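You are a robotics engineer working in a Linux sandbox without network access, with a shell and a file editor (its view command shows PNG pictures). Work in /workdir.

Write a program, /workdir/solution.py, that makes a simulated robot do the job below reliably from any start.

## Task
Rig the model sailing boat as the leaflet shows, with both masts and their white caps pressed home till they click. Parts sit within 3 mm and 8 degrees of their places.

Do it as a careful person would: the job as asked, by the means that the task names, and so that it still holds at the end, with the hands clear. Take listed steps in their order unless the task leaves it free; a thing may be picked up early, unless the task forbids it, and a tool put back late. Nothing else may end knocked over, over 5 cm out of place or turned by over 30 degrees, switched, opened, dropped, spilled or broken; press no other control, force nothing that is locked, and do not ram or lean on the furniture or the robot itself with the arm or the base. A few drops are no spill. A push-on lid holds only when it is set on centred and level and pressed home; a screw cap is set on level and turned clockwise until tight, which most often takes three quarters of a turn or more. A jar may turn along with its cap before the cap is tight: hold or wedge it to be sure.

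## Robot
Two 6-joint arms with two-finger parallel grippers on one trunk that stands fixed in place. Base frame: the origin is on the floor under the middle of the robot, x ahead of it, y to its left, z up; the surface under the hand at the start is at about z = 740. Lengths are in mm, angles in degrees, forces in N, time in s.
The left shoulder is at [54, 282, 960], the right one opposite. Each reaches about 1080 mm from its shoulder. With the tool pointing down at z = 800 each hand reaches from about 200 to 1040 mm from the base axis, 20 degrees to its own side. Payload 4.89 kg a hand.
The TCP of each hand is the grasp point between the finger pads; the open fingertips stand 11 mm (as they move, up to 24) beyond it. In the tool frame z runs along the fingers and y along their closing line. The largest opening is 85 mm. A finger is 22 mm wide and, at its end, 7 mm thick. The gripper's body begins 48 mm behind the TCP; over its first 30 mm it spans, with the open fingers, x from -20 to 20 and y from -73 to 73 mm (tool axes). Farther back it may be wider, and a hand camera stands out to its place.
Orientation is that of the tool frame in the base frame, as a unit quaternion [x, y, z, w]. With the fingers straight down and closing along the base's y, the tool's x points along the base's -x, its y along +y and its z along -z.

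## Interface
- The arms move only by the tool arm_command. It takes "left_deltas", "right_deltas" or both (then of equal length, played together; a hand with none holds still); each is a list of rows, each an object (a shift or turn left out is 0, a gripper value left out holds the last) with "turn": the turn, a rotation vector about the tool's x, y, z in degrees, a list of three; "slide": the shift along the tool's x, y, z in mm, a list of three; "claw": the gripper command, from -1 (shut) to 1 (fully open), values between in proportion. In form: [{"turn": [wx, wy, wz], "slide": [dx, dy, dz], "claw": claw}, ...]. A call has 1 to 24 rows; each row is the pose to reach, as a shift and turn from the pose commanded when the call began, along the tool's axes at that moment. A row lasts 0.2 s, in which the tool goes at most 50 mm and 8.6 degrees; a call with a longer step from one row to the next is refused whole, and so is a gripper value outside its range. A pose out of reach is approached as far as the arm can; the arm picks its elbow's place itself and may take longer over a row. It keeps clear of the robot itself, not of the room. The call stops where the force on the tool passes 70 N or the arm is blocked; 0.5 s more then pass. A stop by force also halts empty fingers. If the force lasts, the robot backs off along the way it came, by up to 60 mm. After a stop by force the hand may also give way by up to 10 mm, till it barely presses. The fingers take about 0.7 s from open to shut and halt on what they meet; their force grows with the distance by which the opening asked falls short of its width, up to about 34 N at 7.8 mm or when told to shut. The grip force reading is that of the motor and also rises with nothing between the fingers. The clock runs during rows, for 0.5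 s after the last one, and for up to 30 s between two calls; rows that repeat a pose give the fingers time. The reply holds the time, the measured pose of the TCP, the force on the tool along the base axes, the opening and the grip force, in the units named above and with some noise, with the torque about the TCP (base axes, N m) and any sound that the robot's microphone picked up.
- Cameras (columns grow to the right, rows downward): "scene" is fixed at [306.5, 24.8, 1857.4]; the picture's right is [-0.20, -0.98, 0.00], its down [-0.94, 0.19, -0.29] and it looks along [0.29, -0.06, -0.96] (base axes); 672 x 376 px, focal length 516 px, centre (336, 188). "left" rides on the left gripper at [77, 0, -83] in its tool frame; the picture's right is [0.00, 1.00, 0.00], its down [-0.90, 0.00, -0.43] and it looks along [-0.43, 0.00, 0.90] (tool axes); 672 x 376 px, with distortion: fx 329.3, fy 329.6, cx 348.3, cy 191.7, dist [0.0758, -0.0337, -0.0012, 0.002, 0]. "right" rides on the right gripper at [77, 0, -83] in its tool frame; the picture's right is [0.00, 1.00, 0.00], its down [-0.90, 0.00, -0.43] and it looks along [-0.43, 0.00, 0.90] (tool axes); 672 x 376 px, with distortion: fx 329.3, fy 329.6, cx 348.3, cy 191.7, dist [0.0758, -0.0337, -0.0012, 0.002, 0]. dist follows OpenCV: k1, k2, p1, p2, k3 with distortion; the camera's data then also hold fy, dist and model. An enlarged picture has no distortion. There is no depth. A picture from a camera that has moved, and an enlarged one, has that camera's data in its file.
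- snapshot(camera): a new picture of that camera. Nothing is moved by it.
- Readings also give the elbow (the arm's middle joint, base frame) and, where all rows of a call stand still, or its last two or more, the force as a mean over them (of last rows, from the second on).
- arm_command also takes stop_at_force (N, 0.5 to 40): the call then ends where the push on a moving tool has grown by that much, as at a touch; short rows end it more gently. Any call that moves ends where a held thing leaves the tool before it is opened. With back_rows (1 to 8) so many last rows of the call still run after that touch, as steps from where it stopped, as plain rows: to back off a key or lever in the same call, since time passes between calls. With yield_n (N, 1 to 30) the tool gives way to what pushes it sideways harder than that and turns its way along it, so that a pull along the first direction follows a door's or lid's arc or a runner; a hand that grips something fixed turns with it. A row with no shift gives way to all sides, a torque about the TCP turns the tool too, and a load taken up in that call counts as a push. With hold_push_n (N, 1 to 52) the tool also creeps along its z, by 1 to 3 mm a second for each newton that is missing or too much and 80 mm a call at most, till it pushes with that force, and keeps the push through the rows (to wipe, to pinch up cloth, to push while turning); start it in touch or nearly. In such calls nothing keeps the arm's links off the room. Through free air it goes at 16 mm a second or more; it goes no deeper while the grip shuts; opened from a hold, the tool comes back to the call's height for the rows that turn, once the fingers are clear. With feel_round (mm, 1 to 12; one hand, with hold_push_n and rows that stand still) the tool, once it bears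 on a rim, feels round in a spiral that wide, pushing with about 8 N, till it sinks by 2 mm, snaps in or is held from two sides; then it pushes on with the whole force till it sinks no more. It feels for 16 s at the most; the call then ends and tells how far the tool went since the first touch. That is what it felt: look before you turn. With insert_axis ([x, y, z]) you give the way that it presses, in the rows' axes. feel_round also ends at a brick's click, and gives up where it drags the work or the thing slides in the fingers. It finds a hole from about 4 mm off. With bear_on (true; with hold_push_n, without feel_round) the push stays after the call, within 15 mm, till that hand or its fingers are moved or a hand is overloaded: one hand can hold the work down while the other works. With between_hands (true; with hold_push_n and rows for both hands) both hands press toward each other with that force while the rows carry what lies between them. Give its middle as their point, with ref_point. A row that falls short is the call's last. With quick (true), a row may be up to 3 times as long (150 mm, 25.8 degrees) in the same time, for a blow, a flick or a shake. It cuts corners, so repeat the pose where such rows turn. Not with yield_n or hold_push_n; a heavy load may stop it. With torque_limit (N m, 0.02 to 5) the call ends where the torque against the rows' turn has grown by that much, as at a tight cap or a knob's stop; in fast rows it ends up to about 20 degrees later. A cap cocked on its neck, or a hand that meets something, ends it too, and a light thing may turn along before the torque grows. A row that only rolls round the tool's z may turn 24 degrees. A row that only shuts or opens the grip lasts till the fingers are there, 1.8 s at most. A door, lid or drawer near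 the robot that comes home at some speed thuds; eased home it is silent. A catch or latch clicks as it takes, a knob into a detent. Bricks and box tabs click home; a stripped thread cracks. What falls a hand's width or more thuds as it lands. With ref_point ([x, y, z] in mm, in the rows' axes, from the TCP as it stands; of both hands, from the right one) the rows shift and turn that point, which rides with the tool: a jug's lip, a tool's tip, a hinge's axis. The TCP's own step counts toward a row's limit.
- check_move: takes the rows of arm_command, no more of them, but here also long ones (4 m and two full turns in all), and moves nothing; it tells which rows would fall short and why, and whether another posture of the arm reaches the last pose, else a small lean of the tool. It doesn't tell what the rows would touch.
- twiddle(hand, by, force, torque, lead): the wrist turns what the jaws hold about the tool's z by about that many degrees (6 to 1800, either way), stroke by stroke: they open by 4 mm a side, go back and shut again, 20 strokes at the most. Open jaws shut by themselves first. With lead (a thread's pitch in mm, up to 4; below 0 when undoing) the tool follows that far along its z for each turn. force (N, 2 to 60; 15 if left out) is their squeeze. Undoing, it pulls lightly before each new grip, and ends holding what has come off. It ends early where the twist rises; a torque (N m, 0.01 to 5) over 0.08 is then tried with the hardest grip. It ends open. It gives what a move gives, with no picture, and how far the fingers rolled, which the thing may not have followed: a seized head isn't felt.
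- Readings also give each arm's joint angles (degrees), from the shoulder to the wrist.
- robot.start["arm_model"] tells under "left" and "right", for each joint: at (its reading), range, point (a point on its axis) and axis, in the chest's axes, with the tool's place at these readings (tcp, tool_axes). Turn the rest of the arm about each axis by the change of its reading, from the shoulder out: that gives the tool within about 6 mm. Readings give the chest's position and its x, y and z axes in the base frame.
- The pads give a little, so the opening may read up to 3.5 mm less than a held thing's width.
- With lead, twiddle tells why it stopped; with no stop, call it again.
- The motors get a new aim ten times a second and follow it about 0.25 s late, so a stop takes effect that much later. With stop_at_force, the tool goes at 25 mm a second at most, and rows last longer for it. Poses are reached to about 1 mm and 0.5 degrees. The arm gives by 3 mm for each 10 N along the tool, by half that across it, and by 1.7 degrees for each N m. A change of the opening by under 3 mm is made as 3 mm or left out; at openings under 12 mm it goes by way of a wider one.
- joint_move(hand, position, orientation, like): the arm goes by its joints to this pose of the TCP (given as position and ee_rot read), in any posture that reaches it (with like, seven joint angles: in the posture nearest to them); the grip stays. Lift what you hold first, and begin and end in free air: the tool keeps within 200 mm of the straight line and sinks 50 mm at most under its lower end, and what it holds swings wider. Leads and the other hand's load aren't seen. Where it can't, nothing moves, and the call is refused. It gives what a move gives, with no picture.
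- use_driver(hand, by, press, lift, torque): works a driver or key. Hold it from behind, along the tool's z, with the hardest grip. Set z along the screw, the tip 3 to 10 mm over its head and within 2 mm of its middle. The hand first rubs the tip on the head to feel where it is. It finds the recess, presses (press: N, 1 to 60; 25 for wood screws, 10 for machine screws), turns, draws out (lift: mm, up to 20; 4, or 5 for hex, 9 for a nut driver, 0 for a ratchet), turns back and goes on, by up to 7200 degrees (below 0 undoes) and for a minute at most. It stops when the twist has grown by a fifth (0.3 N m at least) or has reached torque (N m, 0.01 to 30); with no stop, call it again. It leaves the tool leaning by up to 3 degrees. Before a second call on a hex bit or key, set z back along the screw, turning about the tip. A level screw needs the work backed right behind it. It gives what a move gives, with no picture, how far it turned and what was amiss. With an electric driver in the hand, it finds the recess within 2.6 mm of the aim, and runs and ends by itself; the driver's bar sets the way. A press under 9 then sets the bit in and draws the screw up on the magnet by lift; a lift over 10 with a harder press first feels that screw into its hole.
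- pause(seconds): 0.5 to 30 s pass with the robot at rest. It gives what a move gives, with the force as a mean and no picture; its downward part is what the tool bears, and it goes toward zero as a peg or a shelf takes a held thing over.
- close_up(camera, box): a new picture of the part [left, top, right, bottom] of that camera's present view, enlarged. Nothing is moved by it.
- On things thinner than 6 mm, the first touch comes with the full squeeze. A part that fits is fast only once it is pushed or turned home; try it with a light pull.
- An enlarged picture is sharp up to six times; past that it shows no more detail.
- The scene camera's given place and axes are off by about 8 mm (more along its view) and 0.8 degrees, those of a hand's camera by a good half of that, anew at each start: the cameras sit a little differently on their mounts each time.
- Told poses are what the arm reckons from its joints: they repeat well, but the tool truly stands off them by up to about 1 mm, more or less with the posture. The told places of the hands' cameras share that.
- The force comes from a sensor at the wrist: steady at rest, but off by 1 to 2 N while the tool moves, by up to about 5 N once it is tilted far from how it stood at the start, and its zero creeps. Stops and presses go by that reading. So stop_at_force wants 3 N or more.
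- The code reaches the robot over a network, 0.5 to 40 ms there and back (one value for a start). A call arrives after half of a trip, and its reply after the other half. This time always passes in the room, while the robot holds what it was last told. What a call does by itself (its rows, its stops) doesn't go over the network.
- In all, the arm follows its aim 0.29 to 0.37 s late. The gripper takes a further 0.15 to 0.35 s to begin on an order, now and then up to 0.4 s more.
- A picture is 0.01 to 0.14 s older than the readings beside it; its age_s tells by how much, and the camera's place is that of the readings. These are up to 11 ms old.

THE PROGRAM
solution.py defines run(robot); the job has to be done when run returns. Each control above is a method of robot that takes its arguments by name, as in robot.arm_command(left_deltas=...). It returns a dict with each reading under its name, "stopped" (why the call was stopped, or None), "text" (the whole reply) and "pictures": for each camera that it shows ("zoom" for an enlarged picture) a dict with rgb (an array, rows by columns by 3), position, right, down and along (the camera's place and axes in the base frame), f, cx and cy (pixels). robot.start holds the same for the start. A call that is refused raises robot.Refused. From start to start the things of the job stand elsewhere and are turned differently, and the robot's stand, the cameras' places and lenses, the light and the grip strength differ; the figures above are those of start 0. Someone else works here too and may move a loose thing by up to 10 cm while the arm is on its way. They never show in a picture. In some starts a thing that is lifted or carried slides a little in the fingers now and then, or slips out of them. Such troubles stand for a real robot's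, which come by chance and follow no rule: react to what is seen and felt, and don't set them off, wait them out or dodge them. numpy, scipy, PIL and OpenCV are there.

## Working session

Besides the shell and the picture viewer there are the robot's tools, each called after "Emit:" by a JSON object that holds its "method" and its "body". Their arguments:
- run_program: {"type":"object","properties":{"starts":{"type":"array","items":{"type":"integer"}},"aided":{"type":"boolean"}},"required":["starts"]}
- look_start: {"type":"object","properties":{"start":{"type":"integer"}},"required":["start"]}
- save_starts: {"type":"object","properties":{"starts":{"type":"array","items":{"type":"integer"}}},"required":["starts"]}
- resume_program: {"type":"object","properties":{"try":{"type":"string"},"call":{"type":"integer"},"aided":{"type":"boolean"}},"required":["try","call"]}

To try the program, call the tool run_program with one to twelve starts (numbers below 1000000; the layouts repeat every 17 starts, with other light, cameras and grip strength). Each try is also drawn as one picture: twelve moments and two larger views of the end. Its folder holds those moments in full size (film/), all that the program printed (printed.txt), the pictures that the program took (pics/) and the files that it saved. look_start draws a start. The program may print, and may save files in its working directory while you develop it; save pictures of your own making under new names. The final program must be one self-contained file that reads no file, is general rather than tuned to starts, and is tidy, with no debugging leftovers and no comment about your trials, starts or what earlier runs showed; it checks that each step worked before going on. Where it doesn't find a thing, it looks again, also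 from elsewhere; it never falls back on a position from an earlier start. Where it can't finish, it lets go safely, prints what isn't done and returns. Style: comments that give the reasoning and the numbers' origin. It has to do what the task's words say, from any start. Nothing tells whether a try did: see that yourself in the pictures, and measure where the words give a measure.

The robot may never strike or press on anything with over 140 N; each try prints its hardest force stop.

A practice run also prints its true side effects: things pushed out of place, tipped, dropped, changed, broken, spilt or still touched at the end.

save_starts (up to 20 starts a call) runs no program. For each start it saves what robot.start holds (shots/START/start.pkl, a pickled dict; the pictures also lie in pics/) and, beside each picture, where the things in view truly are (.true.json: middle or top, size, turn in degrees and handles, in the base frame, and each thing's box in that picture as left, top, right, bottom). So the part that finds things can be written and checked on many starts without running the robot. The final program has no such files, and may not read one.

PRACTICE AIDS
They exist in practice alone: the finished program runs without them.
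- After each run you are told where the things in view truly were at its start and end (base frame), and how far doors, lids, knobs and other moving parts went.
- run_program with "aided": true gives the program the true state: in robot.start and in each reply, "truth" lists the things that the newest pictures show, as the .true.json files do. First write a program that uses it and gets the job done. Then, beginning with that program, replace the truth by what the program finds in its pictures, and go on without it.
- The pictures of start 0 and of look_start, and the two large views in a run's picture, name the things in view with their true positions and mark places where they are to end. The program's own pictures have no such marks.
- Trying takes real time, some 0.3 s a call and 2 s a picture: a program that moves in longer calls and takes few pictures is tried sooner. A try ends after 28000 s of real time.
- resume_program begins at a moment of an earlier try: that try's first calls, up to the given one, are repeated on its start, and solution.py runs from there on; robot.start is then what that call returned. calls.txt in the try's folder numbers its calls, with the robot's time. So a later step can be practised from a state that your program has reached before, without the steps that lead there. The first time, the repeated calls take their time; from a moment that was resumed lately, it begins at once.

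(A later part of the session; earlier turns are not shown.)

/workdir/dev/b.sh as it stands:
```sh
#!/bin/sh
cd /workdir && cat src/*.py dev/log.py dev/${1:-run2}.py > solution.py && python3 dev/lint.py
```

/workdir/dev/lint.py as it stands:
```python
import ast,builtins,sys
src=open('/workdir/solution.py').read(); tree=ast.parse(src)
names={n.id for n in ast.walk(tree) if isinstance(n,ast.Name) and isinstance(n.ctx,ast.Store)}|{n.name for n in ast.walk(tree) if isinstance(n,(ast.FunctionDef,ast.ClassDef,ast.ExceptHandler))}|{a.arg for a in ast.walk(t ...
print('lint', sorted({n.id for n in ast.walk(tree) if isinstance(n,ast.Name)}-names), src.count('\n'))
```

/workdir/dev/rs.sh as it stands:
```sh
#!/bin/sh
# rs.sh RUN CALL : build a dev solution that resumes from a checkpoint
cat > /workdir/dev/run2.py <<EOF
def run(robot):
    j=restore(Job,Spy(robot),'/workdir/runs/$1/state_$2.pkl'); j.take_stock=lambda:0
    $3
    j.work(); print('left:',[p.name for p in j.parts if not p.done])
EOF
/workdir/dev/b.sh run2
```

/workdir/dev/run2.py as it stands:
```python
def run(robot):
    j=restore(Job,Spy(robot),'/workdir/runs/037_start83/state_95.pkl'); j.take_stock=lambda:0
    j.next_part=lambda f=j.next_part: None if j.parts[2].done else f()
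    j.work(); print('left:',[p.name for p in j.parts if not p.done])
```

```bash
cd /workdir && cat src/h_handling.py
```

```text
# ---------------------------------------------------------------------------- picking and placing

SNAP = 56.0                             # push fits take up to 45 N; the robot stops by itself at 70
GIVE = np.array([0.15, 0.15, 0.3])      # mm per N along the tool's axes, from the task
PLAY = 2.6                              # a part this near its landing is down


class Handler(Lookout):
    """The moves that take one part to its seat."""

    def measure_held(self, part, views):
        """Find how a part sits in the fingers: it can slide and swing in the plane of the pads, and roll if round."""
        arm, solids = part.carrier, self.solids(part)
        rods = part.model.solids[part.model.solids.rounds & (abs(2 * part.model.solids.halves[:, 0] - part.grip.width) < 1)]
        y = arm.tool[:3, 1]
        z = unit(np.cross((part.pose @ rods.frames[0])[:3, 2], y)) if len(rods.frames) else arm.tool[:3, 2]
        about = pose(apply(part.pose, [part.grip.point])[0], np.column_stack([np.cross(y, z), y, z]))
        trust = (1.5, 0.7, 1.5, 2 if len(rods.frames) else 0.6, 3, 0.6) if views[0].arm is arm else (2.5, 2, 2.5, 2, 4, 2)
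        fit = polish(part.model, part.pose, views, solids, trust, about, arm.tool @ part.gripped)
        if fit.support < 0.75 and fit.seen > 10:
            slides = RANDOM.normal(size=(6000, 6)) * (7, 0, 7, 3, 14, 1) * RANDOM.random((6000, 1))
            if fit.support < SURE - 0.15:       # a long part may have swung right down by its own weight
                slides[::2, 4] = RANDOM.uniform(-100, 100, 3000)
            seeds = about @ pose(slides[:, :3], turn(slides[:, 3:])) @ inverse(about) @ part.pose
            for T in search(part.model, seeds, masks_for(views), 2.5, 12):
                if not len(rods.frames):        # a flat face stays flat on its pad
                    T = pose(about[:3, 3], turn(swing(T[:3, :3] @ part.grip.tool[:3, 1], y))) @ shifted(T, -about[:3, 3])
                slid = refine(part.model, T, views, solids, trust, about)
                if slid.support > max(fit.support + 0.07, SURE) and slid.seen > fit.seen / 2 and self.plausible(part, slid.pose, solids):
                    fit = slid
        if fit.support > SURE - 0.15:
            part.put(fit.pose, arm)
        if fit.support > SURE and (len(views) > 1 or norm(fit.pose[:3, 3] - (arm.tool @ part.gripped)[:3, 3]) > 4):
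            part.gripped = part.offset
        return fit.support > SURE - 0.15 or fit.seen < 30

    def check_grip(self, part):
        if part.carrier.opening < part.grip.width - 4.5:
            raise Trouble(f"the {part.name} slipped out of the fingers")

    def recheck(self, part, view):
        """A last picture before the fingers close in: someone may have moved the part."""
        fit = polish(part.model, part.pose, [view], self.solids(part), (1.2, 1.2, 1, 1, 1, 3))
        best = max([fit] + self.candidates(part, [view], [part.pose]), key=lambda fit: fit.support)
        if fit.support < best.support - 0.07:
            fit = best
        # One picture tells depth poorly, so the fit is slid along the line of sight to the known height.
        middle = apply(fit.pose, [part.model.middle])[0]
        ray = middle - view.eye
        T = part.twin(shifted(fit.pose, ray * (part.middle[2] - middle[2]) / min(ray[2], -0.5 * norm(ray))))
        if fit.support < SURE - 0.05 or norm(apply(T, part.model.marks) - apply(part.pose, part.model.marks)).max() > 6:
            raise Trouble(f"the {part.name} is not where it was")
        part.put(T, part.carrier)

    def grasp(self, part, hold, slack=SLACK):
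        """Close the fingers on a part that lies somewhere or is in the other hand."""
        arm, grip = hold.arm, hold.grip
        part.failures[tuple(grip.point)] += 1           # until the grip has proved itself
        part.misses += 1
        self.give_way(arm)
        self.travel(arm, backed(part.pose @ grip.tool, BACK), grip.width + 2 * slack)
        view = self.shoot(arm, apply(part.pose, part.model.marks))
        if not part.held:
            self.recheck(part, view)
        elif not self.measure_held(part, [view]):
            raise Trouble(f"the {part.name} is not in the hand as it was")
        tool = part.pose @ grip.tool
        arm.move(backed(tool, 30), step=15)
        # In the air the two arms can disagree by as much as a shallow bite, so an empty grip is tried again deeper.
        for deeper in (1.5, 4.5, 7.5) if part.held else (0,):
            arm.glide(backed(tool, -deeper), step=2.5, stop_at_force=6)
            if norm(arm.tool[:3, 3] - backed(tool, -deeper)[:3, 3]) > 2.2:
                raise Trouble(f"the fingers met something on their way to the {part.name}")
            arm.set_fingers(0)
            if grip.width - 4 < arm.opening < grip.width + 2.5:
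                break
            arm.set_fingers(max(grip.width, arm.opening) + 2 * slack)
        else:
            raise Trouble(f"the fingers missed the {part.name}")
        part.failures[tuple(grip.point)] -= 1
        aside = apply(inverse(arm.tool) @ part.pose, [grip.point])[0, 1]        # shutting has centred it
        part.put(shifted(part.pose, arm.tool[:3, :3] @ (0, -aside, 0.7 * deeper)), arm)
        part.grip, part.gripped, part.setbacks, part.misses = grip, part.offset, 0, 0
        part.done = part.clicked = False

    def lift(self, part, crawl=False):
        """Raise a part that has just been gripped; with crawl, draw it out along the fingers instead."""
        arm = part.carrier
        low = raised(arm.tool, CRAWL)
        way = (low, backed(low, BACK)) if crawl else (raised(arm.tool, part.entry + RISE),)
        for _ in range(1 if crawl else 2):      # a peg that binds in its socket is free once the hand has given way
            stopped = arm.glide(*way, step=4, stop_at_force=15)["stopped"]
            self.check_grip(part)
            if not stopped:
                return
        raise Trouble(f"the {part.name} is caught on something")

    def let_go(self, part, onto=None):
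        arm = part.carrier
        arm.set_fingers(part.grip.width + 2 * LOOSE)
        part.put(part.pose, onto)
        part.doubtful = True
        arm.move(backed(arm.tool, BACK), step=12)

    def hand_over(self, part, stage, hold):
        giver, width = part.carrier, part.grip.width
        self.give_way(giver)
        self.travel(giver, stage @ inverse(part.offset))
        self.check_grip(part)
        self.measure_held(part, [self.shoot(giver, apply(part.pose, part.model.marks))])
        self.grasp(part, hold)
        giver.set_fingers(width + 2 * SLACK)
        giver.move(backed(giver.tool, BACK), step=12)
        hold.arm.read(self.robot.pause(seconds=0.5))
        self.give_way(hold.arm)

    def put_down(self, part, stage):
        """Lower a held part onto the table until it touches."""
        arm = part.carrier
        self.travel(arm, raised(stage, 30) @ inverse(part.offset))
        self.check_grip(part)
        self.measure_held(part, [self.shoot(arm, apply(part.pose, part.model.marks))])
        tool = stage @ inverse(part.offset)
        arm.glide(raised(tool, 8), step=4, stop_at_force=6)
        arm.glide(raised(tool, -3), step=1, stop_at_force=4)
        self.let_go(part)
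        part.moves += 1

    def line_up(self, part, landing, watchers):
        """Measure the held part and its seat in the same pictures, so that the cameras' own errors cancel."""
        self.check_grip(part)
        seat = part.seat() @ landing
        near = part.model.marks[norm(part.model.marks[:, None] - part.mating).min(1) < 70]
        views = [self.shoot(arm, np.vstack([apply(part.pose, near), apply(seat, part.mating)]), 24) for arm in watchers]
        # Only the thing that is to carry the part has to be in plain sight.
        if not self.agree(views, part.bases(), seat[:3, 3])[-1]:
            raise Trouble(f"the {part.base.name} is not where it was")
        if not self.measure_held(part, views):
            raise Trouble(f"the {part.name} is not in the hand as it was")

    def post_watcher(self, part, landing):
        """The hand's own camera can't tell depth, so the free arm watches from the side, if it can get there."""
        arm, tool = part.carrier, part.seat() @ landing @ inverse(part.offset)
        joint = apply(raised(part.pose, np.array([0, -4, -9])), part.mating).reshape(-1, 3)
        lower = RANDOM.permutation(part.model.skin[norm(part.model.skin[:, None] - part.mating).min(1) < 20])[:30]
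        points = np.vstack([joint] * 4 + [apply(part.pose, lower)])
        swept = np.vstack([arm.skin(T, arm.opening + 2 * LOOSE) for T in (tool, backed(tool, BACK))])
        with contextlib.suppress(Trouble):
            return [arm, self.take_post(points, [part], [unit((arm.tool @ CAMERA)[:3, 3] - joint.mean(0))], 24, 50, swept)]
        return [arm]

    def insert(self, part, landing):
        """Lower a held part into its seat, lining it up anew where it stops short; returns the arms that watch."""
        arm = part.carrier

        def tool_at(height):
            return raised(part.seat() @ landing, height) @ inverse(part.offset)

        def heights():
            return (apply(part.pose, part.mating) - apply(part.seat() @ landing, part.mating))[:, 2]

        self.travel(arm, tool_at(part.entry + RISE))
        self.line_up(part, landing, [arm])
        arm.glide(tool_at(part.entry + 12), step=3, stop_at_force=6)
        watchers, rim = self.post_watcher(part, landing), part.entry
        play = PLAY + 2 * (part.crown is not None)      # what can be pushed home may stand that much higher
        for attempt in range(4):
            # The joints stick by half a millimetre when they reverse, so each correction goes with a step down.
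            self.line_up(part, landing, watchers)
            arm.glide(tool_at(rim + 4), step=2, stop_at_force=6)
            self.line_up(part, landing, watchers)
            arm.glide(tool_at(rim + 1), tool_at(-3), stop_at_force=5)
            # Once a part has entered, feeling round further than its play drags the light hull along.
            if attempt and heights().max() > play and not arm.clicked:
                radius = 3 if heights().min() > part.entry - 2 else 1.5
                arm.send([arm.tool] * 2, hold_push_n=9, feel_round=radius, insert_axis=(-arm.tool[2, :3]).tolist())
            self.line_up(part, landing, watchers)
            if part.perched():      # the cameras tell a board's place along its slot least well
                arm.glide(shifted(arm.tool, 2.5 * part.downhill()), stop_at_force=5)
                arm.glide(raised(arm.tool, -2 - heights().min()), stop_at_force=5)
                return watchers
            if heights().max() < play or arm.clicked:
                return watchers
            rim = min(heights().max(), part.entry)
            arm.glide(raised(arm.tool, 3), tool_at(rim + 9), step=2, stop_at_force=8)
        raise Trouble(f"the {part.name} does not go into its place")

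    def bear_down(self, arm, most, travel):
        """Push straight down with growing force, up to a click or the given travel, and ease off again."""
        def push_with(force):
            # The arm is a spring: aim it so that it pushes as asked, and sideways forces die away.
            R, lacking = arm.tool[:3, :3], force * Z - (arm.force - arm.unloaded)
            return arm.send([shifted(arm.tool, -R @ (GIVE * (lacking @ R)))] * 2)

        lowest = arm.tool[2, 3] - travel
        for force in np.append(steps(8, most, 8), most):
            if arm.clicked or push_with(force)["stopped"] or arm.tool[2, 3] < lowest:
                break
        for _ in range(5):
            if norm(arm.force - arm.unloaded) > 4:
                push_with(1)

    def place(self, part, landing):
        arm = part.carrier
        self.give_way(arm)
        arm.clicked = False
        watchers = self.insert(part, landing)
        if part.clicks:
            self.bear_down(arm, SNAP, 3)    # past that the grip is sliding, as it does from about 22 N
            part.clicked = arm.clicked
        self.let_go(part, part.base)
        return watchers

    def poise_tips(self, part, point, rise, stroke=0 * Z):
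        """Bring shut fingertips to rise above a point; returns the arm, and its pose with them at the point."""
        slant, bearing, yaw = patch(range(0, 41, 5), range(0, 360, 30), range(0, 360, 30)).T
        leans = (turn(bearing[:, None] * Z) @ Y) * slant[:, None]
        tools, points = pose(point, tool_axes(leans, yaw)) @ pose(-fingertip(0) * Z), self.skin(part)

        def extra(a, i):
            return max(room(self, self.arms[a], shifted(tools[i], by), 0, points, rise) for by in steps(0 * Z, stroke, 15))

        for _, (a, i) in ranked(np.array([strain(arm, tools, rise, 8) for arm in self.arms]), extra, 1500):
            arm = self.arms[a]
            self.give_way(arm)
            self.travel(arm, raised(tools[i], rise), 0)
            arm.set_fingers(0)
            return arm, tools[i]
        raise Blocked(f"the fingertips cannot get at the {part.name}")

    def push_home(self, part):
        """Press on the crown of a part that has started into its seat."""
        crown, home = apply(part.pose, [part.crown])[0], apply(part.seat(), [part.crown])[0]
        arm, tool = self.poise_tips(part, np.append(crown[:2], home[2]), crown[2] - home[2] + RISE)
        arm.clicked = False
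        if arm.glide(raised(tool, -3), stop_at_force=4)["stopped"]:
            if part.slotted:            # the board may be wedged aslant in its slot, so its top is drawn upright
                arm.glide(shifted(arm.tool, (home - crown) * (1, 1, 0) - Z), stop_at_force=5)
            self.bear_down(arm, SNAP if part.clicks else 8, crown[2] - home[2] + 3)
        part.clicked |= part.clicks and arm.clicked
        arm.move(raised(arm.tool, 12), backed(raised(arm.tool, 12), BACK - 12), step=12)
        return [arm]

    def roomier(self, part):
        """A short, free slide that takes a part away from what stands round it; chance keeps it from being the same each time."""
        skin, solids, points = apply(part.pose, part.model.skin[::3]), self.solids(part), self.skin(part)
        around = cKDTree(points[points[:, 2] > skin[:, 2].min() + 3, :2])
        least = min(self.leeway(part, raised(part.pose, 2), solids), 0) - 1.5

        def free(shift):
            return self.leeway(part, shifted(part.pose, shift + 2 * Z), solids) > least and self.on_table(skin + shift, 5).mean() > 0.9

        shifts = [shift for way in round_about(Z, 15)[:, :, 0] for shift in itertools.takewhile(free, np.outer(steps(8, 56, 8), way))]
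        if not shifts:
            raise Trouble(f"the {part.name} is wedged in")
        crowding = [np.exp(-around.query((skin + shift)[:, :2])[0] / 25).mean() / norm(shift) ** 0.2 for shift in shifts]
        return shifts[np.argmin(crowding * RANDOM.uniform(0.85, 1.15, len(shifts)))]

    def drag(self, part):
        """Draw a part into the open under the fingertips, bearing lightly on a high spot near its middle."""
        shift, spots = self.roomier(part), apply(part.pose, part.model.skin)
        spots = spots[[spot[2] > spots[norm(spots[:, :2] - spot[:2]) < 5, 2].max() - 1 for spot in spots]]
        while len(spots):
            spot = spots[np.argmin(norm(spots[:, :2] - part.middle[:2]) - 2 * spots[:, 2] + RANDOM.uniform(0, 10, len(spots)))]
            spots = spots[norm(spots - spot) > 10 + part.model.radius / 5]
            with contextlib.suppress(Blocked):
                arm, tool = self.poise_tips(part, spot, RISE, shift)
                if arm.glide(raised(tool, -3), stop_at_force=4)["stopped"]:
                    arm.send(arm.between(arm.tool, shifted(arm.tool, shift), 2.5), hold_push_n=4, stop_at_force=8)
                return arm.move(raised(arm.tool, 12), backed(raised(arm.tool, 12), BACK - 12), step=12)
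        raise Trouble(f"no way was found to get at the {part.name}")

    def shove(self, part):
        """Push a perched board along its slot by its high end, till that drops in and is out of the fingers' way."""
        way, high = part.downhill(), max(apply(part.pose, part.mating * (1, 1, -1)), key=lambda corner: corner[2])
        stroke = way * (12 + max(way @ (part.seat()[:3, 3] - part.middle), 2))
        arm, tool = self.poise_tips(part, high - 17 * way - 6 * Z, RISE, stroke)       # a finger is 22 mm wide
        if not arm.glide(tool, step=2, stop_at_force=4)["stopped"]:
            arm.glide(shifted(tool, stroke), stop_at_force=4)
        arm.move(raised(arm.tool, 12), backed(raised(arm.tool, 12), BACK - 12), step=12)
        return [arm]
```

```bash
cd /workdir && dev/b.sh run3; cat dev/run3.py; cat dev/run6.py; cat dev/log.py
```

```text
lint [] 2697
_run = run
def run(robot): _run(Spy(robot))
# stress test: drop parts on their first travel
_run = run; STRESS = dict(armed=None, seen=set())
spy(Handler, "grasp", lambda s, r, dt, part, hold, *a: STRESS.update(armed=part if part.name not in STRESS['seen'] else None))
_travel = Scene.travel
def travel(self, arm, goal, opening=None):
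    part = self.load(arm)
    if part is not None and STRESS['armed'] is part:
        STRESS['armed'] = None; STRESS['seen'].add(part.name); rng = STRESS['rng']
        if rng.random() < (0.15 if 'pole' in part.name else 0.38):
            rows, at = [], arm.tool
            for g in self.route(arm, arm.tool, goal, arm.opening): rows += list(arm.between(at, g, 30)) + [g]; at = g
            k = int(rng.uniform(0.05, 0.9) * len(rows)); todo = rows[:k]
            while todo: arm.send(todo[:22]); todo = todo[22:]
            arm.send((rows[k:k + 3] + [rows[-1]] * 3)[:3] if k + 3 > len(rows) else rows[k:k + 3], claw_for(part.grip.width + 14))
            arm.send([arm.tool] * 3); arm.set_fingers(0)
            log(f'DROP {part.name} #{LOG["n"]}', arm.tool[:3, 3], arm.opening)
            if arm.opening < part.grip.width - 4.5: raise Trouble('drop')
    return _travel(self, arm, goal, opening)
Scene.travel = travel
_p2 = print; MSG = []
def print(*a, **k):
    if 'file' in k: return _p2(*a, **k)
    log(f'!! #{LOG["n"]}', *a); MSG.append(a[0])
def run(robot):
    STRESS['rng'] = np.random.default_rng(int(robot.start['pictures']['scene']['rgb'].sum()))
    _run(Spy(robot)); _print(sum('drop' in m for m in MSG), 'drops', len(MSG), MSG[-1])


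# ---- development only: logging and checkpoints
import pickle, time, sys, os
np.set_printoptions(precision=2, suppress=True, linewidth=200)
def brief(T): return f'{T[:3,3].round(1)} yaw {np.degrees(np.arctan2(T[1,0],T[0,0])):.1f} tilt {angle(T[:3,2],Z):.1f}'
LOG = dict(views=[], n=0, t=0); LOGF = open('log.txt', 'w')
def log(*a): print(*a, file=LOGF, flush=True)
class Spy:
    def __init__(s, r): s.r = r; s.start = r.start; s.Refused = r.Refused
    def __getattr__(s, k):
        def call(**kw):
            LOG['n'] += 1; r = getattr(s.r, k)(**kw); LOG['t'] = r.get('time_s', LOG['t'])
            opt = {a: b for a, b in kw.items() if not a.endswith('deltas')}
            snd = [l for l in r['text'].split('\n') if any(w in l.lower() for w in ('sound', 'heard', 'feel', 'felt', 'click', 'thud'))]
            if k == 'arm_command' and ('feel_round' in opt or r['stopped'] or snd or max(abs(np.r_[r['left_contact_force'], r['right_contact_force']])) > 6):
                sd = 'left' if 'left_deltas' in kw else 'right'
                log(f"   #{LOG['n']} {"feel" if "feel_round" in opt else ""} {r[sd+'_position']} F{r[sd+'_contact_force']} o{r[sd+'_opening']}", (r['stopped'] or '').split(': ', 1)[-1].replace('the force on the tool changed', 'F')[:60], *snd)
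            return r
        return call
def spy(cls, name, after):
    old = getattr(cls, name)
    def new(self, *a, **k):
        t = time.process_time(); r = old(self, *a, **k); after(self, r, time.process_time() - t, *a, **k); return r
    new.__name__ = name; setattr(cls, name, new)
def _zoom(self, v, dt, arm, box):
    v.n = len(LOG['views'])
    LOG['views'].append(dict(side=arm.side, told=v.told, f=v.f, centre=v.centre, tool=arm.tool, opening=arm.opening, err=arm.camera_error, bias=arm.bias, gains=arm.gains, things={t.name: t.pose for t in self.known()}))
    pickle.dump(LOG['views'], open('views.pkl', 'wb'))
spy(Lookout, 'zoom', _zoom)
spy(Lookout, 'candidates', lambda s, f, dt, th, views, hints=(), anywhere=False: log(f'  cand {th.name} v{views[0].n}-{views[-1].n}', 'any' * anywhere, np.array([x.support for x in f[:3]]), brief(f[0].pose) if f else '', '%.1fs' % dt))
def gripinfo(g): return f'pt {g.point} w{g.width:.0f} c{g.cost:.0f}'
def _plan(s, p, dt, *a):
    part = s.part; h = p.second or p.first
    log(f' plan {part.name} cost {p.cost:.0f} {dt:.0f}s {p.first.arm.side} {gripinfo(p.first.grip)} tilt {angle((part.pose@p.first.grip.tool)[:3,2],-Z):.0f}', '' if p.stage is None else 'stage ' + brief(p.stage),
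        '' if h.landing is None else f'{h.arm.side} {gripinfo(h.grip)} tilt {angle((part.seat()@h.landing@h.grip.tool)[:3,2],-Z):.0f}')
spy(Planner, 'best', _plan)
spy(Handler, "grasp", lambda s, r, dt, part, hold, *a: log(f' picked {part.name} #{LOG["n"]} o{hold.arm.opening}'))
_refine = refine; FITS = []
def refine(*a, **k):
    f = _refine(*a, **k); FITS.append(f); return f
def miss(part, landing=None): return twist_of(inverse(part.nearest_seat() if landing is None else part.seat() @ landing) @ part.pose).round(1)
def inhand(part):
    c = pose(apply(inverse(part.grip.tool), [part.grip.point])[0]); return twist_of(inverse(c) @ part.offset @ part.grip.tool @ c).round(1)
def _held(s, r, dt, part, views):
    LOG['held'] = '/'.join(f'{_refine(part.model, part.pose, [v], s.solids(part), reach=(.4,)).support:.2f}' for v in views)
    for v in views: LOG['views'][v.n].update(things={t.name: t.pose for t in s.known()}, told=v.told)
    if views[0].arm is not part.carrier or not r: log(f'  held v{views[0].n} {r} {LOG["held"]} hand', inhand(part))
spy(Handler, 'measure_held', _held)
def _line(s, r, dt, part, landing, w):
    T = part.seat() @ landing; m = (apply(part.pose, part.mating) - apply(T, part.mating)).round(1)
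    log(f'  line v{len(LOG["views"])-len(w)} #{LOG["n"]} {LOG["held"]} miss', *m, 'hand', inhand(part))
spy(Handler, 'line_up', _line)
def _insp(s, r, dt, part, views):
    for v in views: LOG['views'][v.n].update(things={t.name: t.pose for t in s.known()}, told=v.told)
    pickle.dump(LOG['views'], open('views.pkl', 'wb'))
    log(f'  inspect {part.name} v{views[0].n}{"+" * (len(views) - 1)}', 'REFOUND' * (views[-1].n < len(LOG['views']) - 1), '/'.join(f'{_refine(part.model, part.pose, [v], s.solids(part), reach=(.4,)).support:.2f}' for v in views), miss(part), part.sits(), 'clicked' * part.clicked)
spy(Job, 'inspect', _insp)
def _send(s, r, dt, tools, claw=None, **o):
    e = norm(s.tool[:3, 3] - tools[-1][:3, 3])
    if e > 2 and not r['stopped'] and norm(s.force - s.unloaded) < 6 and not o.get('hold_push_n') and (e > 12 or len(tools) < 22): log(f'   short #{LOG["n"]} {s.side} {e:.1f}', s.tool[:3, 3], s.posture(s.tool)[0].round(), s.posture(s.tool)[2][3:].round().tolist())
spy(Arm, 'send', _send)
spy(Job, 'find_hull', lambda s, r, dt: log('  hull', brief(s.hull.pose)))
spy(Job, 'advance', lambda s, r, dt, part: save(s, f'{part.name} done={part.done}'))
spy(Job, 'recover', lambda s, r, dt, part: save(s, 'recovered'))
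spy(Lookout, 'take_stock', lambda s, r, dt: save(s, f'stock bias {s.arms[0].bias} gains {s.arms[0].gains} {s.arms[1].gains}'))
_print = print
def print(*a, **k):
    _print(*a, **k); 'file' in k or log(f'!! #{LOG["n"]}', *a)
    if isinstance(sys.exc_info()[1], (ValueError, cv2.error)): import traceback; _print('NUMERIC'); log(traceback.format_exc())
def save(j, tag):
    things = [j.hull, j.fixtures, j.easel, j.neighbour] + j.parts; owners = things + j.arms
    pickle.dump(dict(start={k: v for k, v in j.robot.start.items() if k != 'truth'}, err=[a.camera_error for a in j.arms], bias=[a.bias for a in j.arms], gains=[a.gains for a in j.arms], n=LOG['n'],
        things=[(t.offset, None if t.carrier is None else owners.index(t.carrier), (getattr(t, 'done', 0), getattr(t, 'clicked', 0), getattr(t, 'doubtful', 0)), tuple(t.grip) if getattr(t, 'grip', None) else None) for t in things]), open(f'state_{LOG["n"]}.pkl', 'wb'))
    log(f'== {tag} call {LOG["n"]} t={LOG["t"]:.0f}')
def restore(cls, robot, path):
    d = pickle.load(open(path, 'rb')); now = robot.start; robot.start = d['start']; j = cls(robot); LOG['n'] = d['n']
    things = [j.hull, j.fixtures, j.easel, j.neighbour] + j.parts; owners = things + j.arms
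    now = robot.pause(seconds=.5)
    for a, e, b in zip(j.arms, d['err'], d.get('bias', np.zeros((2, 3)))): a.camera_error = e; a.bias = b; a.read(now)
    for a, g in zip(j.arms, d.get('gains', np.ones((2, 3)))): a.gains = g
    for t, (o, c, done, g) in zip(things, d['things']): t.offset, t.carrier, (t.done, t.clicked, t.doubtful), t.grip = o, None if c is None else owners[c], (done + (False,))[:3], g and Grip(*g)
    for t in things: t.gripped = t.offset
    j.hull.doubtful = False
    return j
_ss = Job.still_sits
def still_sits(s, part):
    n = len(LOG['views']); r = _ss(s, part)
    if not r or len(LOG['views']) > n + 1: log(f'  audit {part.name} v{n}-{len(LOG["views"]) - 1} {r}', miss(part))
    return r
Job.still_sits = still_sits
_leg = legibility
def legibility(*a):
    r = _leg(*a); log(f'  ink {r:.3f}'); return r
spy(Arm, 'set_fingers', lambda s, r, dt, o: o == 0 and s.opening < 3 and log(f'   shut empty #{LOG["n"]}'))
```

```bash
cd /workdir && cat src/g_planning.py
```

```text
# ---------------------------------------------------------------------------- planning
# Costs are in one made-up unit, in which leaning the hand by 14 degrees costs 1.

SLACK, TIGHT = 5.0, 2.5     # room at each pad when closing in on a part, as a rule and at the least
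LOOSE = 3.5                 # and when letting it go
BACK = 60.0                 # how far off the hand waits before it closes in
RISE = 25.0                 # how far over its entry a part arrives and leaves
CRAWL = 3.0                 # how far a part under an overhang is raised before it is drawn out
REGRASP = 40.0              # cost of putting a part down, or handing it over, to grip it anew

Hold = collections.namedtuple("Hold", "arm grip landing")
# With a stage, the first hold only takes the part there: onto the table or, with a second hold, to the other hand.
# The last hold takes it on to its seat, if it has a landing.
Plan = collections.namedtuple("Plan", "cost first stage second")


def backed(tools, distance):
    return tools @ pose(-np.multiply.outer(distance, Z))


def raised(T, height):
    return shifted(T, np.multiply.outer(height, Z))


def strain(arm, tools, rise, lean=14.0):
    """What a tool pose costs in lean and reach; infinite if it or the ways to it are out of reach."""
    stretch, roll, joints = arm.posture(tools)
    cost = (angle(tools[..., :3, 2], -Z) / lean) ** 2 + np.maximum(stretch - 740, 0) / 8 + np.maximum(abs(roll) - 120, 0) / 10
    ok = (arm.reaches(tools, 3) & arm.reaches(backed(tools, BACK)) & arm.reaches(raised(tools, rise))
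          & (joints[..., 2].min(-1) > TABLE + LINK + 5))
    return np.where(ok, cost, np.inf)


def cramp(gap):
    """What a tight clearance costs; the models are good to a millimetre, and close moves stop at a touch."""
    return np.inf if gap < -0.8 else max(4 - gap, 0) ** 2 + 60 * max(0.6 - gap, 0)


def ranked(costs, extra, tries=20000):
    """Finite costs with their indices, least first, once extra(*index), which is slow to get, is added."""
    waiting = []
    for flat in np.argsort(costs, axis=None)[:tries]:
        index = np.unravel_index(flat, costs.shape)
        while waiting and waiting[0][0] <= costs[index] + 1:
            yield heapq.heappop(waiting)
        if np.isinf(costs[index]):
            break
        total = costs[index] + extra(*index)
        if np.isfinite(total):
            heapq.heappush(waiting, (total, index))
    yield from sorted(waiting)


def fits_hand(part, grip):
    """Can the open fingers slide onto the part, and does it touch only the pads once they are shut?"""
    skin = apply(inverse(grip.tool), part.model.skin)
    way_in = (skin + np.array([0, 12, 30])[:, None, None] * Z).reshape(-1, 3)
    return (gripper_model(round(grip.width)).solids[2:].gap(skin, 3) > 1
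            and gripper_model(round(grip.width + 2 * SLACK)).solids.gap(way_in, 3) > 1)


@functools.cache
def extremes(opening):
    """Corners of the pads, the cable plug and the camera: where the gripper first meets a table."""
    return gripper_model(opening).solids[[0, 1, -3, -2]].corners().reshape(-1, 3)


def hands_apart(giver, taker):
    """Least gap between two hands on one part, also while either of them comes or goes."""
    solids = gripper_model(round(giver.width + 2 * SLACK)).solids
    skin = gripper_model(round(taker.width + 2 * SLACK)).skin[::2]
    return min(solids.gap(apply(inverse(backed(giver.tool, a)) @ backed(taker.tool, b), skin), 40)
               for a, b in ((0, 0), (0, 40), (40, 0)))


def room(scene, arm, tool, opening, points, rise):
    """What the clearance costs at a tool pose and on the ways to it, along the fingers and from rise above."""
    tools = np.vstack([backed(tool, (0, 12, 35, BACK)), raised(tool, (rise / 3, rise))])
    return cramp(scene.clearance(arm, tools, opening, points[norm(points - tool[:3, 3]) < 650], enough=-0.8))


class Planner:
    """Chooses the arm and the grip for one part, and a change of grip where one will not do.

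    Options are indexed by arm (a, b), grip (g, h), landing (t) and stage (s).
    """

    def __init__(self, scene, part, ignoring=()):
        self.scene, self.part, self.arms = scene, part, scene.arms
        self.points, self.solids, self.rise = scene.skin(part, *ignoring), scene.solids(part), part.entry + RISE
        self.grips = part.grips + ([part.grip._replace(tool=inverse(part.offset))] if part.held else [])
        self.tools, self.landings = np.array([grip.tool for grip in self.grips]), part.seat() @ part.landings
        for name in ("grip_cost", "pick_cost", "place_cost"):
            setattr(self, name, functools.cache(getattr(self, name)))
        # The risks that go with a grip count half at the pick and half at the seat.
        self.risks = risks = np.array([grip.cost + 12 * part.failures[tuple(grip.point)] for grip in self.grips]) / 2
        self.outlines = np.array([extremes(round(grip.width)) for grip in self.grips])
        self.picks = np.array([strain(arm, part.pose @ self.tools, self.rise) + risks for arm in self.arms])
        self.picks[:, apply(part.pose @ self.tools, self.outlines)[..., 2].min(1) < TABLE - 1] = np.inf
        self.places = np.array([strain(arm, self.landings @ self.tools[:, None], self.rise, 10 if part.clicks else 14) + risks[:, None]
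                                for arm in self.arms])
        if len(part.twins) <= 4:        # best by the first landing, and the same way round as it lay in the kit
            t = np.arange(len(part.landings))
            self.places += 8 * (t >= len(part.twins)) + 15 * (t % len(part.twins) > 0)
        self.pinned = self.roofed(part.pose)
        if part.held:
            self.picks[:] = np.inf
            self.picks[self.arms.index(part.carrier), -1] = 0

    def grip_cost(self, g):
        return 0.0 if g == len(self.part.grips) or fits_hand(self.part, self.grips[g]) else np.inf

    def room(self, a, g, T, play=SLACK):
        opening = self.grips[g].width + 2 * play
        cost = self.grip_cost(g) or room(self.scene, self.arms[a], T @ self.tools[g], opening, self.points, self.rise)
        return cost + (np.isfinite(cost) and self.pinch_cost(g, T))

    def pinch_cost(self, g, T):
        """The pads must not shut on something else first, such as the plate that the part lies on."""
        tool = T @ self.tools[g]
        pads = gripper_model(round(self.grips[g].width)).solids[:2].at(tool)
        return 8 * REGRASP * (pads.gap(self.points[norm(self.points - tool[:3, 3]) < 90], 1) < -0.5)

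    def snags(self, poses, points):
        """Would the part itself run into the points at any of the poses?"""
        points = points[norm(points - poses[0, :3, 3]) < 2 * self.part.model.radius + BACK + 30]
        return any(self.part.model.solids.at(T).gap(points, 1) < -2 for T in poses)

    def roofed(self, T):
        return self.snags(raised(T, steps(self.part.entry + 6, self.rise, 5)), self.points)

    def pick_cost(self, a, g):
        return 0.0 if self.part.held else np.inf if self.pinned else self.room(a, g, self.part.pose)

    def place_cost(self, a, g, t):
        cost = self.room(a, g, self.landings[t], LOOSE)
        return cost + (np.isfinite(cost) and self.blindness(g, raised(self.landings[t], self.part.entry + 9)))

    def blindness(self, g, T):
        """What it costs that the hand's camera sees little of the part at T or of its seat, or sees them side on."""
        part, tool = self.part, T @ self.tools[g]
        eye, joint = (tool @ CAMERA)[:3, 3], apply(T, part.mating)
        solids = gripper_model(round(self.grips[g].width)).solids[:-2].at(tool) + part.model.solids.at(T) + self.solids
        cost = max(angle(eye - joint.mean(0), Z) - 50, 0) * 2
        for model, at in ((part.model, T), (part.base.model, part.base.pose)):
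            points = outline(model.edges, at, eye)[0]
            points = points[norm(points[:, None] - joint).min(1) < 45]
            q = apply(inverse(tool @ CAMERA), points)
            seen = (abs(q[:, :2]) < q[:, 2:] * (0.95, 0.52)).all(1)
            cost += 250 * max(0.2 - np.sum(~solids.hide(points[seen], eye)) / len(points), 0)
        return cost

    def hold(self, a, g, t=None):
        return Hold(self.arms[a], self.grips[g], None if t is None else self.part.landings[t])

    def assorted(self, costs, extra):
        """The best option, with its cost, for each arm, point of the part, slant to its axis and side for the camera."""
        kinds = np.column_stack([[grip.point for grip in self.grips], np.round(angle(self.tools[:, :3, 2], Z) / 15),
                                 self.tools[:, 2, 0] > 0.01])
        found = []
        for a, kind in itertools.product(range(2), np.unique(kinds, axis=0)):
            members = np.flatnonzero((kinds == kind).all(1))
            best = ranked(costs[a, members], lambda i, *t: extra(a, members[i], *t), 50)
            found += [(cost, (a, members[i], *t)) for cost, (i, *t) in itertools.islice(best, 1)]
        return sorted(found)

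    def on_the_table(self, avoid=NOWHERE, anyhow=False, count=1500):
        """Random poses in which the part rests steadily on a free stretch of the table.

        anyhow: in any attitude instead, and as low there as the hand that holds it can come.
        """
        model, yaws = self.part.model, RANDOM.uniform(0, 360, count)
        if anyhow:
            R = tool_axes(RANDOM.normal(size=(count, 3)) * (35, 35, 0), yaws) @ self.part.offset[:3, :3]
            heights = np.hstack([R[:, 2] @ model.skin.T, R[:, 2] @ apply(self.tools[-1], self.outlines[-1]).T - 4])
        else:
            R = turn(yaws[:, None] * Z) @ turn(swing(RANDOM.choice(model.ups, count), Z)) @ RANDOM.choice(self.part.twins[:, :3, :3], count)
            heights = R[:, 2] @ model.skin.T
        stages = pose(RANDOM.uniform((330, -520, TABLE), (850, 520, TABLE), (count, 3)) - heights.min(1)[:, None] * Z, R)
        skins = apply(stages, model.skin[::len(model.skin) // 40])
        free = cKDTree(np.vstack([self.points, avoid])[:, :2]).query(skins[..., :2])[0].min(1) > 40
        steady = np.ptp(heights, axis=1) < 2 * np.ptp(model.skin, axis=0).min()
        return stages[free & (steady | anyhow) & self.scene.on_table(skins.reshape(-1, 3), 60).reshape(count, -1).all(1)]

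    def in_the_air(self, count=1500):
        """Random poses in front of the robot, above the masts."""
        places = RANDOM.uniform((450, -150, TABLE + 330), (680, 150, TABLE + 430), (count, 3))
        return pose(places, Rotation.random(count, RANDOM).as_matrix()) @ pose(-self.part.model.middle)

    def strains(self, options, stages, lean=14.0):
        """Cost of each option at each stage, as far as it is quick to get."""
        costs = np.zeros((len(options), len(stages)))
        for row, (cost, (a, g, *_)) in zip(costs, options):
            tools = stages @ self.tools[g]
            above = apply(tools, self.outlines[g])[..., 2].min(1) > TABLE
            row[:] = np.where(above, cost + strain(self.arms[a], tools, self.rise, lean), np.inf)
        return costs

    def direct(self):
        def extra(a, g, t):
            return self.pick_cost(a, g) + (np.isfinite(self.pick_cost(a, g)) and self.place_cost(a, g, t))

        for cost, index in ranked(self.picks[..., None] + self.places, extra, 6000):
            return Plan(cost + 30 * self.part.held * self.part.setbacks, self.hold(*index), None, None)

    def by_the_table(self, gives, takes):
        stages = self.on_the_table()
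        costs = self.strains(gives, stages) + self.strains(takes, stages).min(0) + REGRASP
        for cost, (i, s) in ranked(costs, lambda i, s: self.room(*gives[i][1], stages[s]), 3000):
            return Plan(cost, self.hold(*gives[i][1]), stages[s], None)

    def crowding(self, a, g, b, h):
        """What it costs to have both hands on the part."""
        return np.inf if a == b else cramp(hands_apart(self.grips[g], self.grips[h]) / 4 - 2)

    def by_the_other_hand(self, gives, takes):
        stages = self.in_the_air()
        costs = self.strains(gives, stages, 28)[:, None] + self.strains(takes, stages, 28) + REGRASP
        for i, j in np.ndindex(costs.shape[:2]):
            (a, g), (b, h, _) = gives[i][1], takes[j][1]
            costs[i, j] += self.crowding(a, g, b, h)

        def extra(i, j, s):
            (a, g), (b, h, _) = gives[i][1], takes[j][1]
            ends = [(self.arms[a], stages[s] @ self.tools[g]), (self.arms[b], stages[s] @ self.tools[h])]
            return sum(cramp(self.scene.clearance(arm, backed(tool, (0, BACK)), 40, np.vstack([self.points, other.skin(at, 40, bare=True)])) - 26)
                       for (arm, tool), (other, at) in (ends, ends[::-1]))

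        for cost, (i, j, s) in ranked(costs, extra, 600):
            return Plan(cost, self.hold(*gives[i][1]), stages[s], self.hold(*takes[j][1]))

    def there_and_back(self, gives, takes):
        """Where the same arm has to pick and place the part, the other one holds it while that changes its grip."""
        helpers = [(cost + REGRASP + min(more + self.crowding(a, g, b, h) for more, (b, h, _) in takes), (a, g, None))
                   for cost, (a, g) in self.assorted(np.array([self.risks] * 2), lambda a, g: self.grip_cost(g))]
        return self.by_the_other_hand(gives, sorted(helpers, key=lambda helper: helper[0])[:40])

    def aside(self, avoid=NOWHERE, midway=False):
        """Just put the part down somewhere free, where it is easier to get at; with midway, for either arm."""
        gives = self.assorted(self.picks, self.pick_cost)
        for anyhow in (False, self.part.held):
            stages = self.on_the_table(avoid, anyhow)
            _, y, z = apply(stages, [self.part.model.middle])[:, 0].T
            drawback = angle(stages[:, :3, 2], Z) / 10 + (z - TABLE) / 3 + midway * abs(y) / 10
            for cost, (i, s) in ranked(self.strains(gives, stages) + drawback, lambda i, s: self.room(*gives[i][1], stages[s]), 3000):
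                return Plan(cost, self.hold(*gives[i][1]), stages[s], None)
        if self.part.held:
            raise Trouble(f"no place was found to put the {self.part.name} down")
        raise HemmedIn(f"no way was found to grip the {self.part.name}")

    def squeeze_in(self, loose):
        """A hold with little slack and no room above, and the loose parts that have to go for it, as few as may be."""
        def hinders(points, a, g):
            tool, opening = self.part.pose @ self.tools[g], self.grips[g].width + 2 * TIGHT
            way_out = backed(raised(tool, CRAWL), steps(10, BACK, 5)) @ inverse(self.tools[g])
            return np.inf if self.snags(way_out, points) else room(self.scene, self.arms[a], tool, opening, points, CRAWL)

        def in_the_way(a, g):
            bearable = hinders(NOWHERE, a, g) + REGRASP
            return [other for other in loose if hinders(apply(other.pose, other.model.skin), a, g) > bearable]

        def extra(a, g):
            cost = self.grip_cost(g) or hinders(self.points, a, g)
            return cost + (np.isfinite(cost) and 3 * REGRASP * len(in_the_way(a, g)))

        for _, index in ranked(self.picks, extra, 3000):
            return self.hold(*index), in_the_way(*index)
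        return None, []

    def best(self):
        if self.roofed(self.landings[0]):
            raise Blocked(f"something lies over the {self.part.name}'s place")
        plans = [self.direct()]
        if not plans[0] or plans[0].cost > REGRASP + 10:
            good = np.where(self.places < self.places.min() + 14, self.places, np.inf)
            gives = self.assorted(self.picks, self.pick_cost)
            takes = self.assorted(good, self.place_cost) or self.assorted(self.places, self.place_cost)
            if not takes:
                raise Blocked(f"the {self.part.name}'s place is out of reach or blocked")
            plans.append(self.by_the_table(gives, takes[:40]))
            if self.part.model.radius > SMALL:
                plans.append(self.by_the_other_hand(gives[:40], takes[:40]))
                if not any(plans) and self.part.moves and gives:
                    return self.there_and_back(gives[:40], takes[:4]) or self.aside(midway=True)
        plan = min(filter(None, plans), key=lambda plan: plan.cost, default=None)
        # Two changes of grip beat a very poor plan, unless the part has been moved about before.
        return plan if plan and (plan.cost < 2 * REGRASP + 20 or self.part.moves > 1) else self.aside(midway=True)
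```

```bash
cd /workdir && for s in 18 21 23 24; do echo "--- $s"; grep -n "^== \|DROP\|^!!" runs/039_start$s/log.txt | awk '{print substr($0,1,110)}' | head -60 | tail -34; done 2>/dev/null | cut -d: -f2- | head -150
```

```text
--- 18
== pole 6 done=True call 829 t=1729
== steering oar done=True call 867 t=1817
== mainsail done=True call 909 t=1899
DROP foresail #920 [ 604.99  174.69 1012.94] 0.0
!! #920 advance: drop
== recovered call 968 t=2026
!! #1070 advance: the foresail was not found
== recovered call 1110 t=2259
!! #1218 advance: the foresail was not found
== recovered call 1258 t=2517
!! #1341 advance: the foresail was not found
== recovered call 1382 t=2724
!! #1467 advance: the foresail was not found
== recovered call 1507 t=2923
!! #1606 advance: the foresail was not found
== recovered call 1652 t=3183
!! #1740 advance: the foresail was not found
== recovered call 1782 t=3414
!! #1875 advance: the foresail was not found
== recovered call 1910 t=3619
!! #1999 advance: the foresail was not found
== recovered call 2039 t=3822
!! #2121 advance: the foresail was not found
== recovered call 2162 t=4016
== foresail done=False call 2198 t=4105
== foresail done=False call 2204 t=4119
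== foresail done=True call 2256 t=4213
DROP mainsail's cap #2268 [682.39 283.09 906.64] 0.0
!! #2268 advance: drop
== recovered call 2305 t=4319
== mainsail's cap done=False call 2325 t=4366
== mainsail's cap done=True call 2360 t=4428
== foresail's cap done=True call 2392 t=4491
!! #2432 The boat is rigged.
--- 21
== recovered call 772 t=1318
!! #866 advance: the pole 3 was not found
== recovered call 893 t=1497
!! #1018 advance: the pole 3 was not found
== recovered call 1043 t=1735
!! #1155 advance: the pole 3 was not found
== recovered call 1187 t=1952
!! #1288 advance: the pole 3 was not found
== recovered call 1312 t=2145
!! #1463 advance: the pole 3 was not found
== recovered call 1487 t=2442
!! #1594 advance: the pole 3 was not found
== recovered call 1618 t=2644
!! #1730 advance: the pole 3 was not found
== recovered call 1755 t=2873
!! #1840 advance: the pole 3 was not found
== recovered call 1871 t=3055
!! #1953 advance: the pole 3 was not found
== recovered call 1983 t=3236
!! #2117 advance: the pole 3 was not found
== recovered call 2146 t=3509
!! #2247 advance: the pole 3 was not found
== recovered call 2274 t=3710
!! #2365 advance: the pole 3 was not found
== recovered call 2390 t=3887
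!! #2392 advance: the pole 4 is not where it was
== recovered call 2422 t=3938
== pole 4 done=True call 2456 t=3995
!! #2461 advance: the fingers met something on their way to the pole 5
== recovered call 2491 t=4058
== pole 5 done=True call 2521 t=4110
== pole 6 done=True call 2544 t=4152
== steering oar done=True call 2578 t=4213
DROP mainsail #2589 [ 762.48 -111.99  980.67] 0.0
--- 23
== pole 6 done=True call 566 t=1059
== steering oar done=True call 590 t=1104
DROP mainsail #601 [ 538.24  -47.6  1051.63] 0.0
!! #601 advance: drop
== recovered call 649 t=1203
!! #796 advance: no way was found to grip the name board
== recovered call 815 t=1688
== aft keg done=True call 842 t=1738
== green thwart done=True call 869 t=1784
== pole 1 done=True call 896 t=1832
!! #909 advance: the left arm was stopped on its way
== recovered call 940 t=1914
== pole 2 done=True call 971 t=1968
== pole 3 done=True call 1000 t=2021
== pole 4 done=True call 1028 t=2074
== pole 5 done=True call 1056 t=2124
== pole 6 done=True call 1083 t=2172
!! #1097 advance: the fingers met something on their way to the mainsail
== recovered call 1138 t=2265
!! #1458 advance: the name board was not found
== recovered call 1476 t=3062
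== aft keg done=True call 1503 t=3112
== green thwart done=True call 1531 t=3162
== pole 1 done=True call 1560 t=3217
== pole 2 done=True call 1589 t=3274
== pole 3 done=True call 1618 t=3332
== pole 4 done=True call 1648 t=3394
!! #1660 advance: the left arm was stopped on its way
== recovered call 1698 t=3473
== pole 5 done=True call 1729 t=3527
== pole 6 done=True call 1756 t=3575
!! #1765 advance: no way was found to grip the mainsail
== recovered call 1805 t=3654
!! #1855 advance: no way was found to grip the mainsail
--- 24
!! #620 advance: no way was found to grip the name board
== recovered call 628 t=1213
!! #677 advance: no way was found to grip the name board
== recovered call 686 t=1315
!! #690 advance: no way was found to grip the name board
== recovered call 698 t=1347
!! #749 advance: no way was found to grip the name board
== recovered call 758 t=1447
== aft keg done=True call 780 t=1491
!! #787 advance: no way was found to grip the name board
== recovered call 797 t=1525
!! #810 advance: no way was found to grip the name board
== recovered call 820 t=1570
!! #830 advance: no way was found to grip the name board
== recovered call 840 t=1609
!! #850 advance: no way was found to grip the name board
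== recovered call 860 t=1646
!! #871 advance: no way was found to grip the name board
== recovered call 881 t=1688
!! #891 advance: no way was found to grip the name board
== recovered call 901 t=1725
!! #911 advance: no way was found to grip the name board
== recovered call 922 t=1764
!! #932 advance: no way was found to grip the name board
== recovered call 942 t=1801
!! #953 advance: no way was found to grip the name board
== recovered call 964 t=1843
!! #976 advance: no way was found to grip the name board
== recovered call 986 t=1882
!! #996 advance: no way was found to grip the name board
== recovered call 1006 t=1921
!! #1016 advance: no way was found to grip the name board
== recovered call 1026 t=1958
!! #1036 advance: no way was found to grip the name board
```

```bash
cd /workdir && ls runs/039_start21/state_* | tr '\n' ' ' | sed 's#runs/039_start21/##g' | head -c 700; echo; ls runs/039_start24/state_* | tr '\n' ' ' | sed 's#runs/039_start24/##g' | head -c 700; echo; ls runs/034_start78/state_* | tr '\n' ' ' | sed 's#runs/034_start78/##g' | head -c 400; echo; dev/rs.sh 039_start23 649
```

```text
state_1043.pkl state_1187.pkl state_123.pkl state_1312.pkl state_147.pkl state_1487.pkl state_1618.pkl state_1755.pkl state_179.pkl state_1871.pkl state_1983.pkl state_204.pkl state_2146.pkl state_2274.pkl state_231.pkl state_2390.pkl state_2422.pkl state_2456.pkl state_2491.pkl state_2521.pkl state_2544.pkl state_2578.pkl state_2625.pkl state_267.pkl state_2676.pkl state_2721.pkl state_2763.pkl state_2799.pkl state_2834.pkl state_2878.pkl state_2901.pkl state_2934.pkl state_302.pkl state_339.pkl state_364.pkl state_387.pkl state_423.pkl state_546.pkl state_668.pkl state_75.pkl state_772.pkl state_893.pkl state_98.pkl 
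state_1006.pkl state_1026.pkl state_1046.pkl state_1066.pkl state_1086.pkl state_1106.pkl state_1127.pkl state_1167.pkl state_1193.pkl state_121.pkl state_1227.pkl state_1264.pkl state_1291.pkl state_1321.pkl state_1349.pkl state_1380.pkl state_1403.pkl state_1427.pkl state_1450.pkl state_1485.pkl state_1520.pkl state_1543.pkl state_1567.pkl state_1647.pkl state_1706.pkl state_1765.pkl state_1771.pkl state_1855.pkl state_1913.pkl state_1971.pkl state_1982.pkl state_1997.pkl state_2008.pkl state_2051.pkl state_2132.pkl state_2190.pkl state_2247.pkl state_2253.pkl state_2336.pkl state_2375.pkl state_2424.pkl state_2453.pkl state_2482.pkl state_308.pkl state_326.pkl state_339.pkl state_400.pkl 
state_124.pkl state_137.pkl state_175.pkl state_202.pkl state_225.pkl state_248.pkl state_272.pkl state_295.pkl state_318.pkl state_342.pkl state_365.pkl state_388.pkl state_411.pkl state_436.pkl state_478.pkl state_508.pkl state_537.pkl state_564.pkl state_80.pkl 
lint [] 2699
```

Emit:
{"method": "resume_program", "body": {"try": "039_start23", "call": 649}}

```text
start 23: the program ran to its end; ended at 1625 s after 208 calls; force stops 0; side effects: none; picture: runs/040_start23/film.png
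truly, at the start (base frame, mm): model boat hull middle [531.0, 17.0, 790.0], turned -90.0 degrees; hiking pole middle [716.0, 400.0, 763.0], turned -90.0 degrees; hiking pole middle [716.0, 368.0, 763.0], turned -90.0 degrees; hiking pole middle [716.0, 336.0, 763.0], turned -90.0 degrees; hiking pole middle [716.0, 304.0, 763.0], turned -90.0 degrees; hiking pole middle [716.0, 272.0, 763.0], turned -90.0 degrees; hiking pole middle [702.0, 235.0, 763.0], turned -87.0 degrees; thwart middle [765.0, 151.0, 761.0], turned -90.0 degrees; thwart middle [765.0, 95.0, 761.0], turned -90.0 degrees; thwart middle [766.0, 38.0, 761.0], turned -91.0 degrees; water keg middle [667.0, -8.0, 758.0], turned -11.0 degrees; water keg middle [669.0, -73.0, 758.0], turned 162.0 degrees; name board middle [765.0, -165.0, 764.0], turned -90.0 degrees; steering oar middle [520.0, -384.0, 782.0], turned -90.0 degrees; mainsail middle [733.0, -373.0, 851.0], turned -90.0 degrees; foresail middle [606.0, -395.0, 837.0], turned -90.0 degrees
truly, at the end (base frame, mm): model boat hull middle [531.0, 17.0, 790.0], turned -90.0 degrees; hiking pole middle [566.0, 147.0, 830.0], turned -91.0 degrees; hiking pole middle [562.0, 116.0, 830.0], turned -90.0 degrees; hiking pole middle [561.0, 83.0, 830.0], turned -90.0 degrees; hiking pole middle [561.0, 52.0, 830.0], turned -90.0 degrees; hiking pole middle [560.0, 19.0, 830.0], turned -90.0 degrees; hiking pole middle [562.0, -12.0, 830.0], turned 90.0 degrees; thwart middle [536.0, -133.0, 828.0], turned -91.0 degrees; thwart middle [536.0, -48.0, 828.0], turned -90.0 degrees; thwart middle [537.0, 223.0, 828.0], turned -90.0 degrees; water keg middle [538.0, 182.0, 821.0], turned -32.0 degrees; water keg middle [535.0, -90.0, 821.0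], turned -30.0 degrees; name board middle [471.0, 18.0, 776.0], turned -90.0 degrees; steering oar middle [538.0, 275.0, 832.0], turned -90.0 degrees; mainsail middle [502.0, 13.0, 905.0], turned -91.0 degrees; foresail middle [514.0, -94.0, 890.0], turned -91.0 degrees
advance: the mainsail's cap is not in the hand as it was
left: []
```

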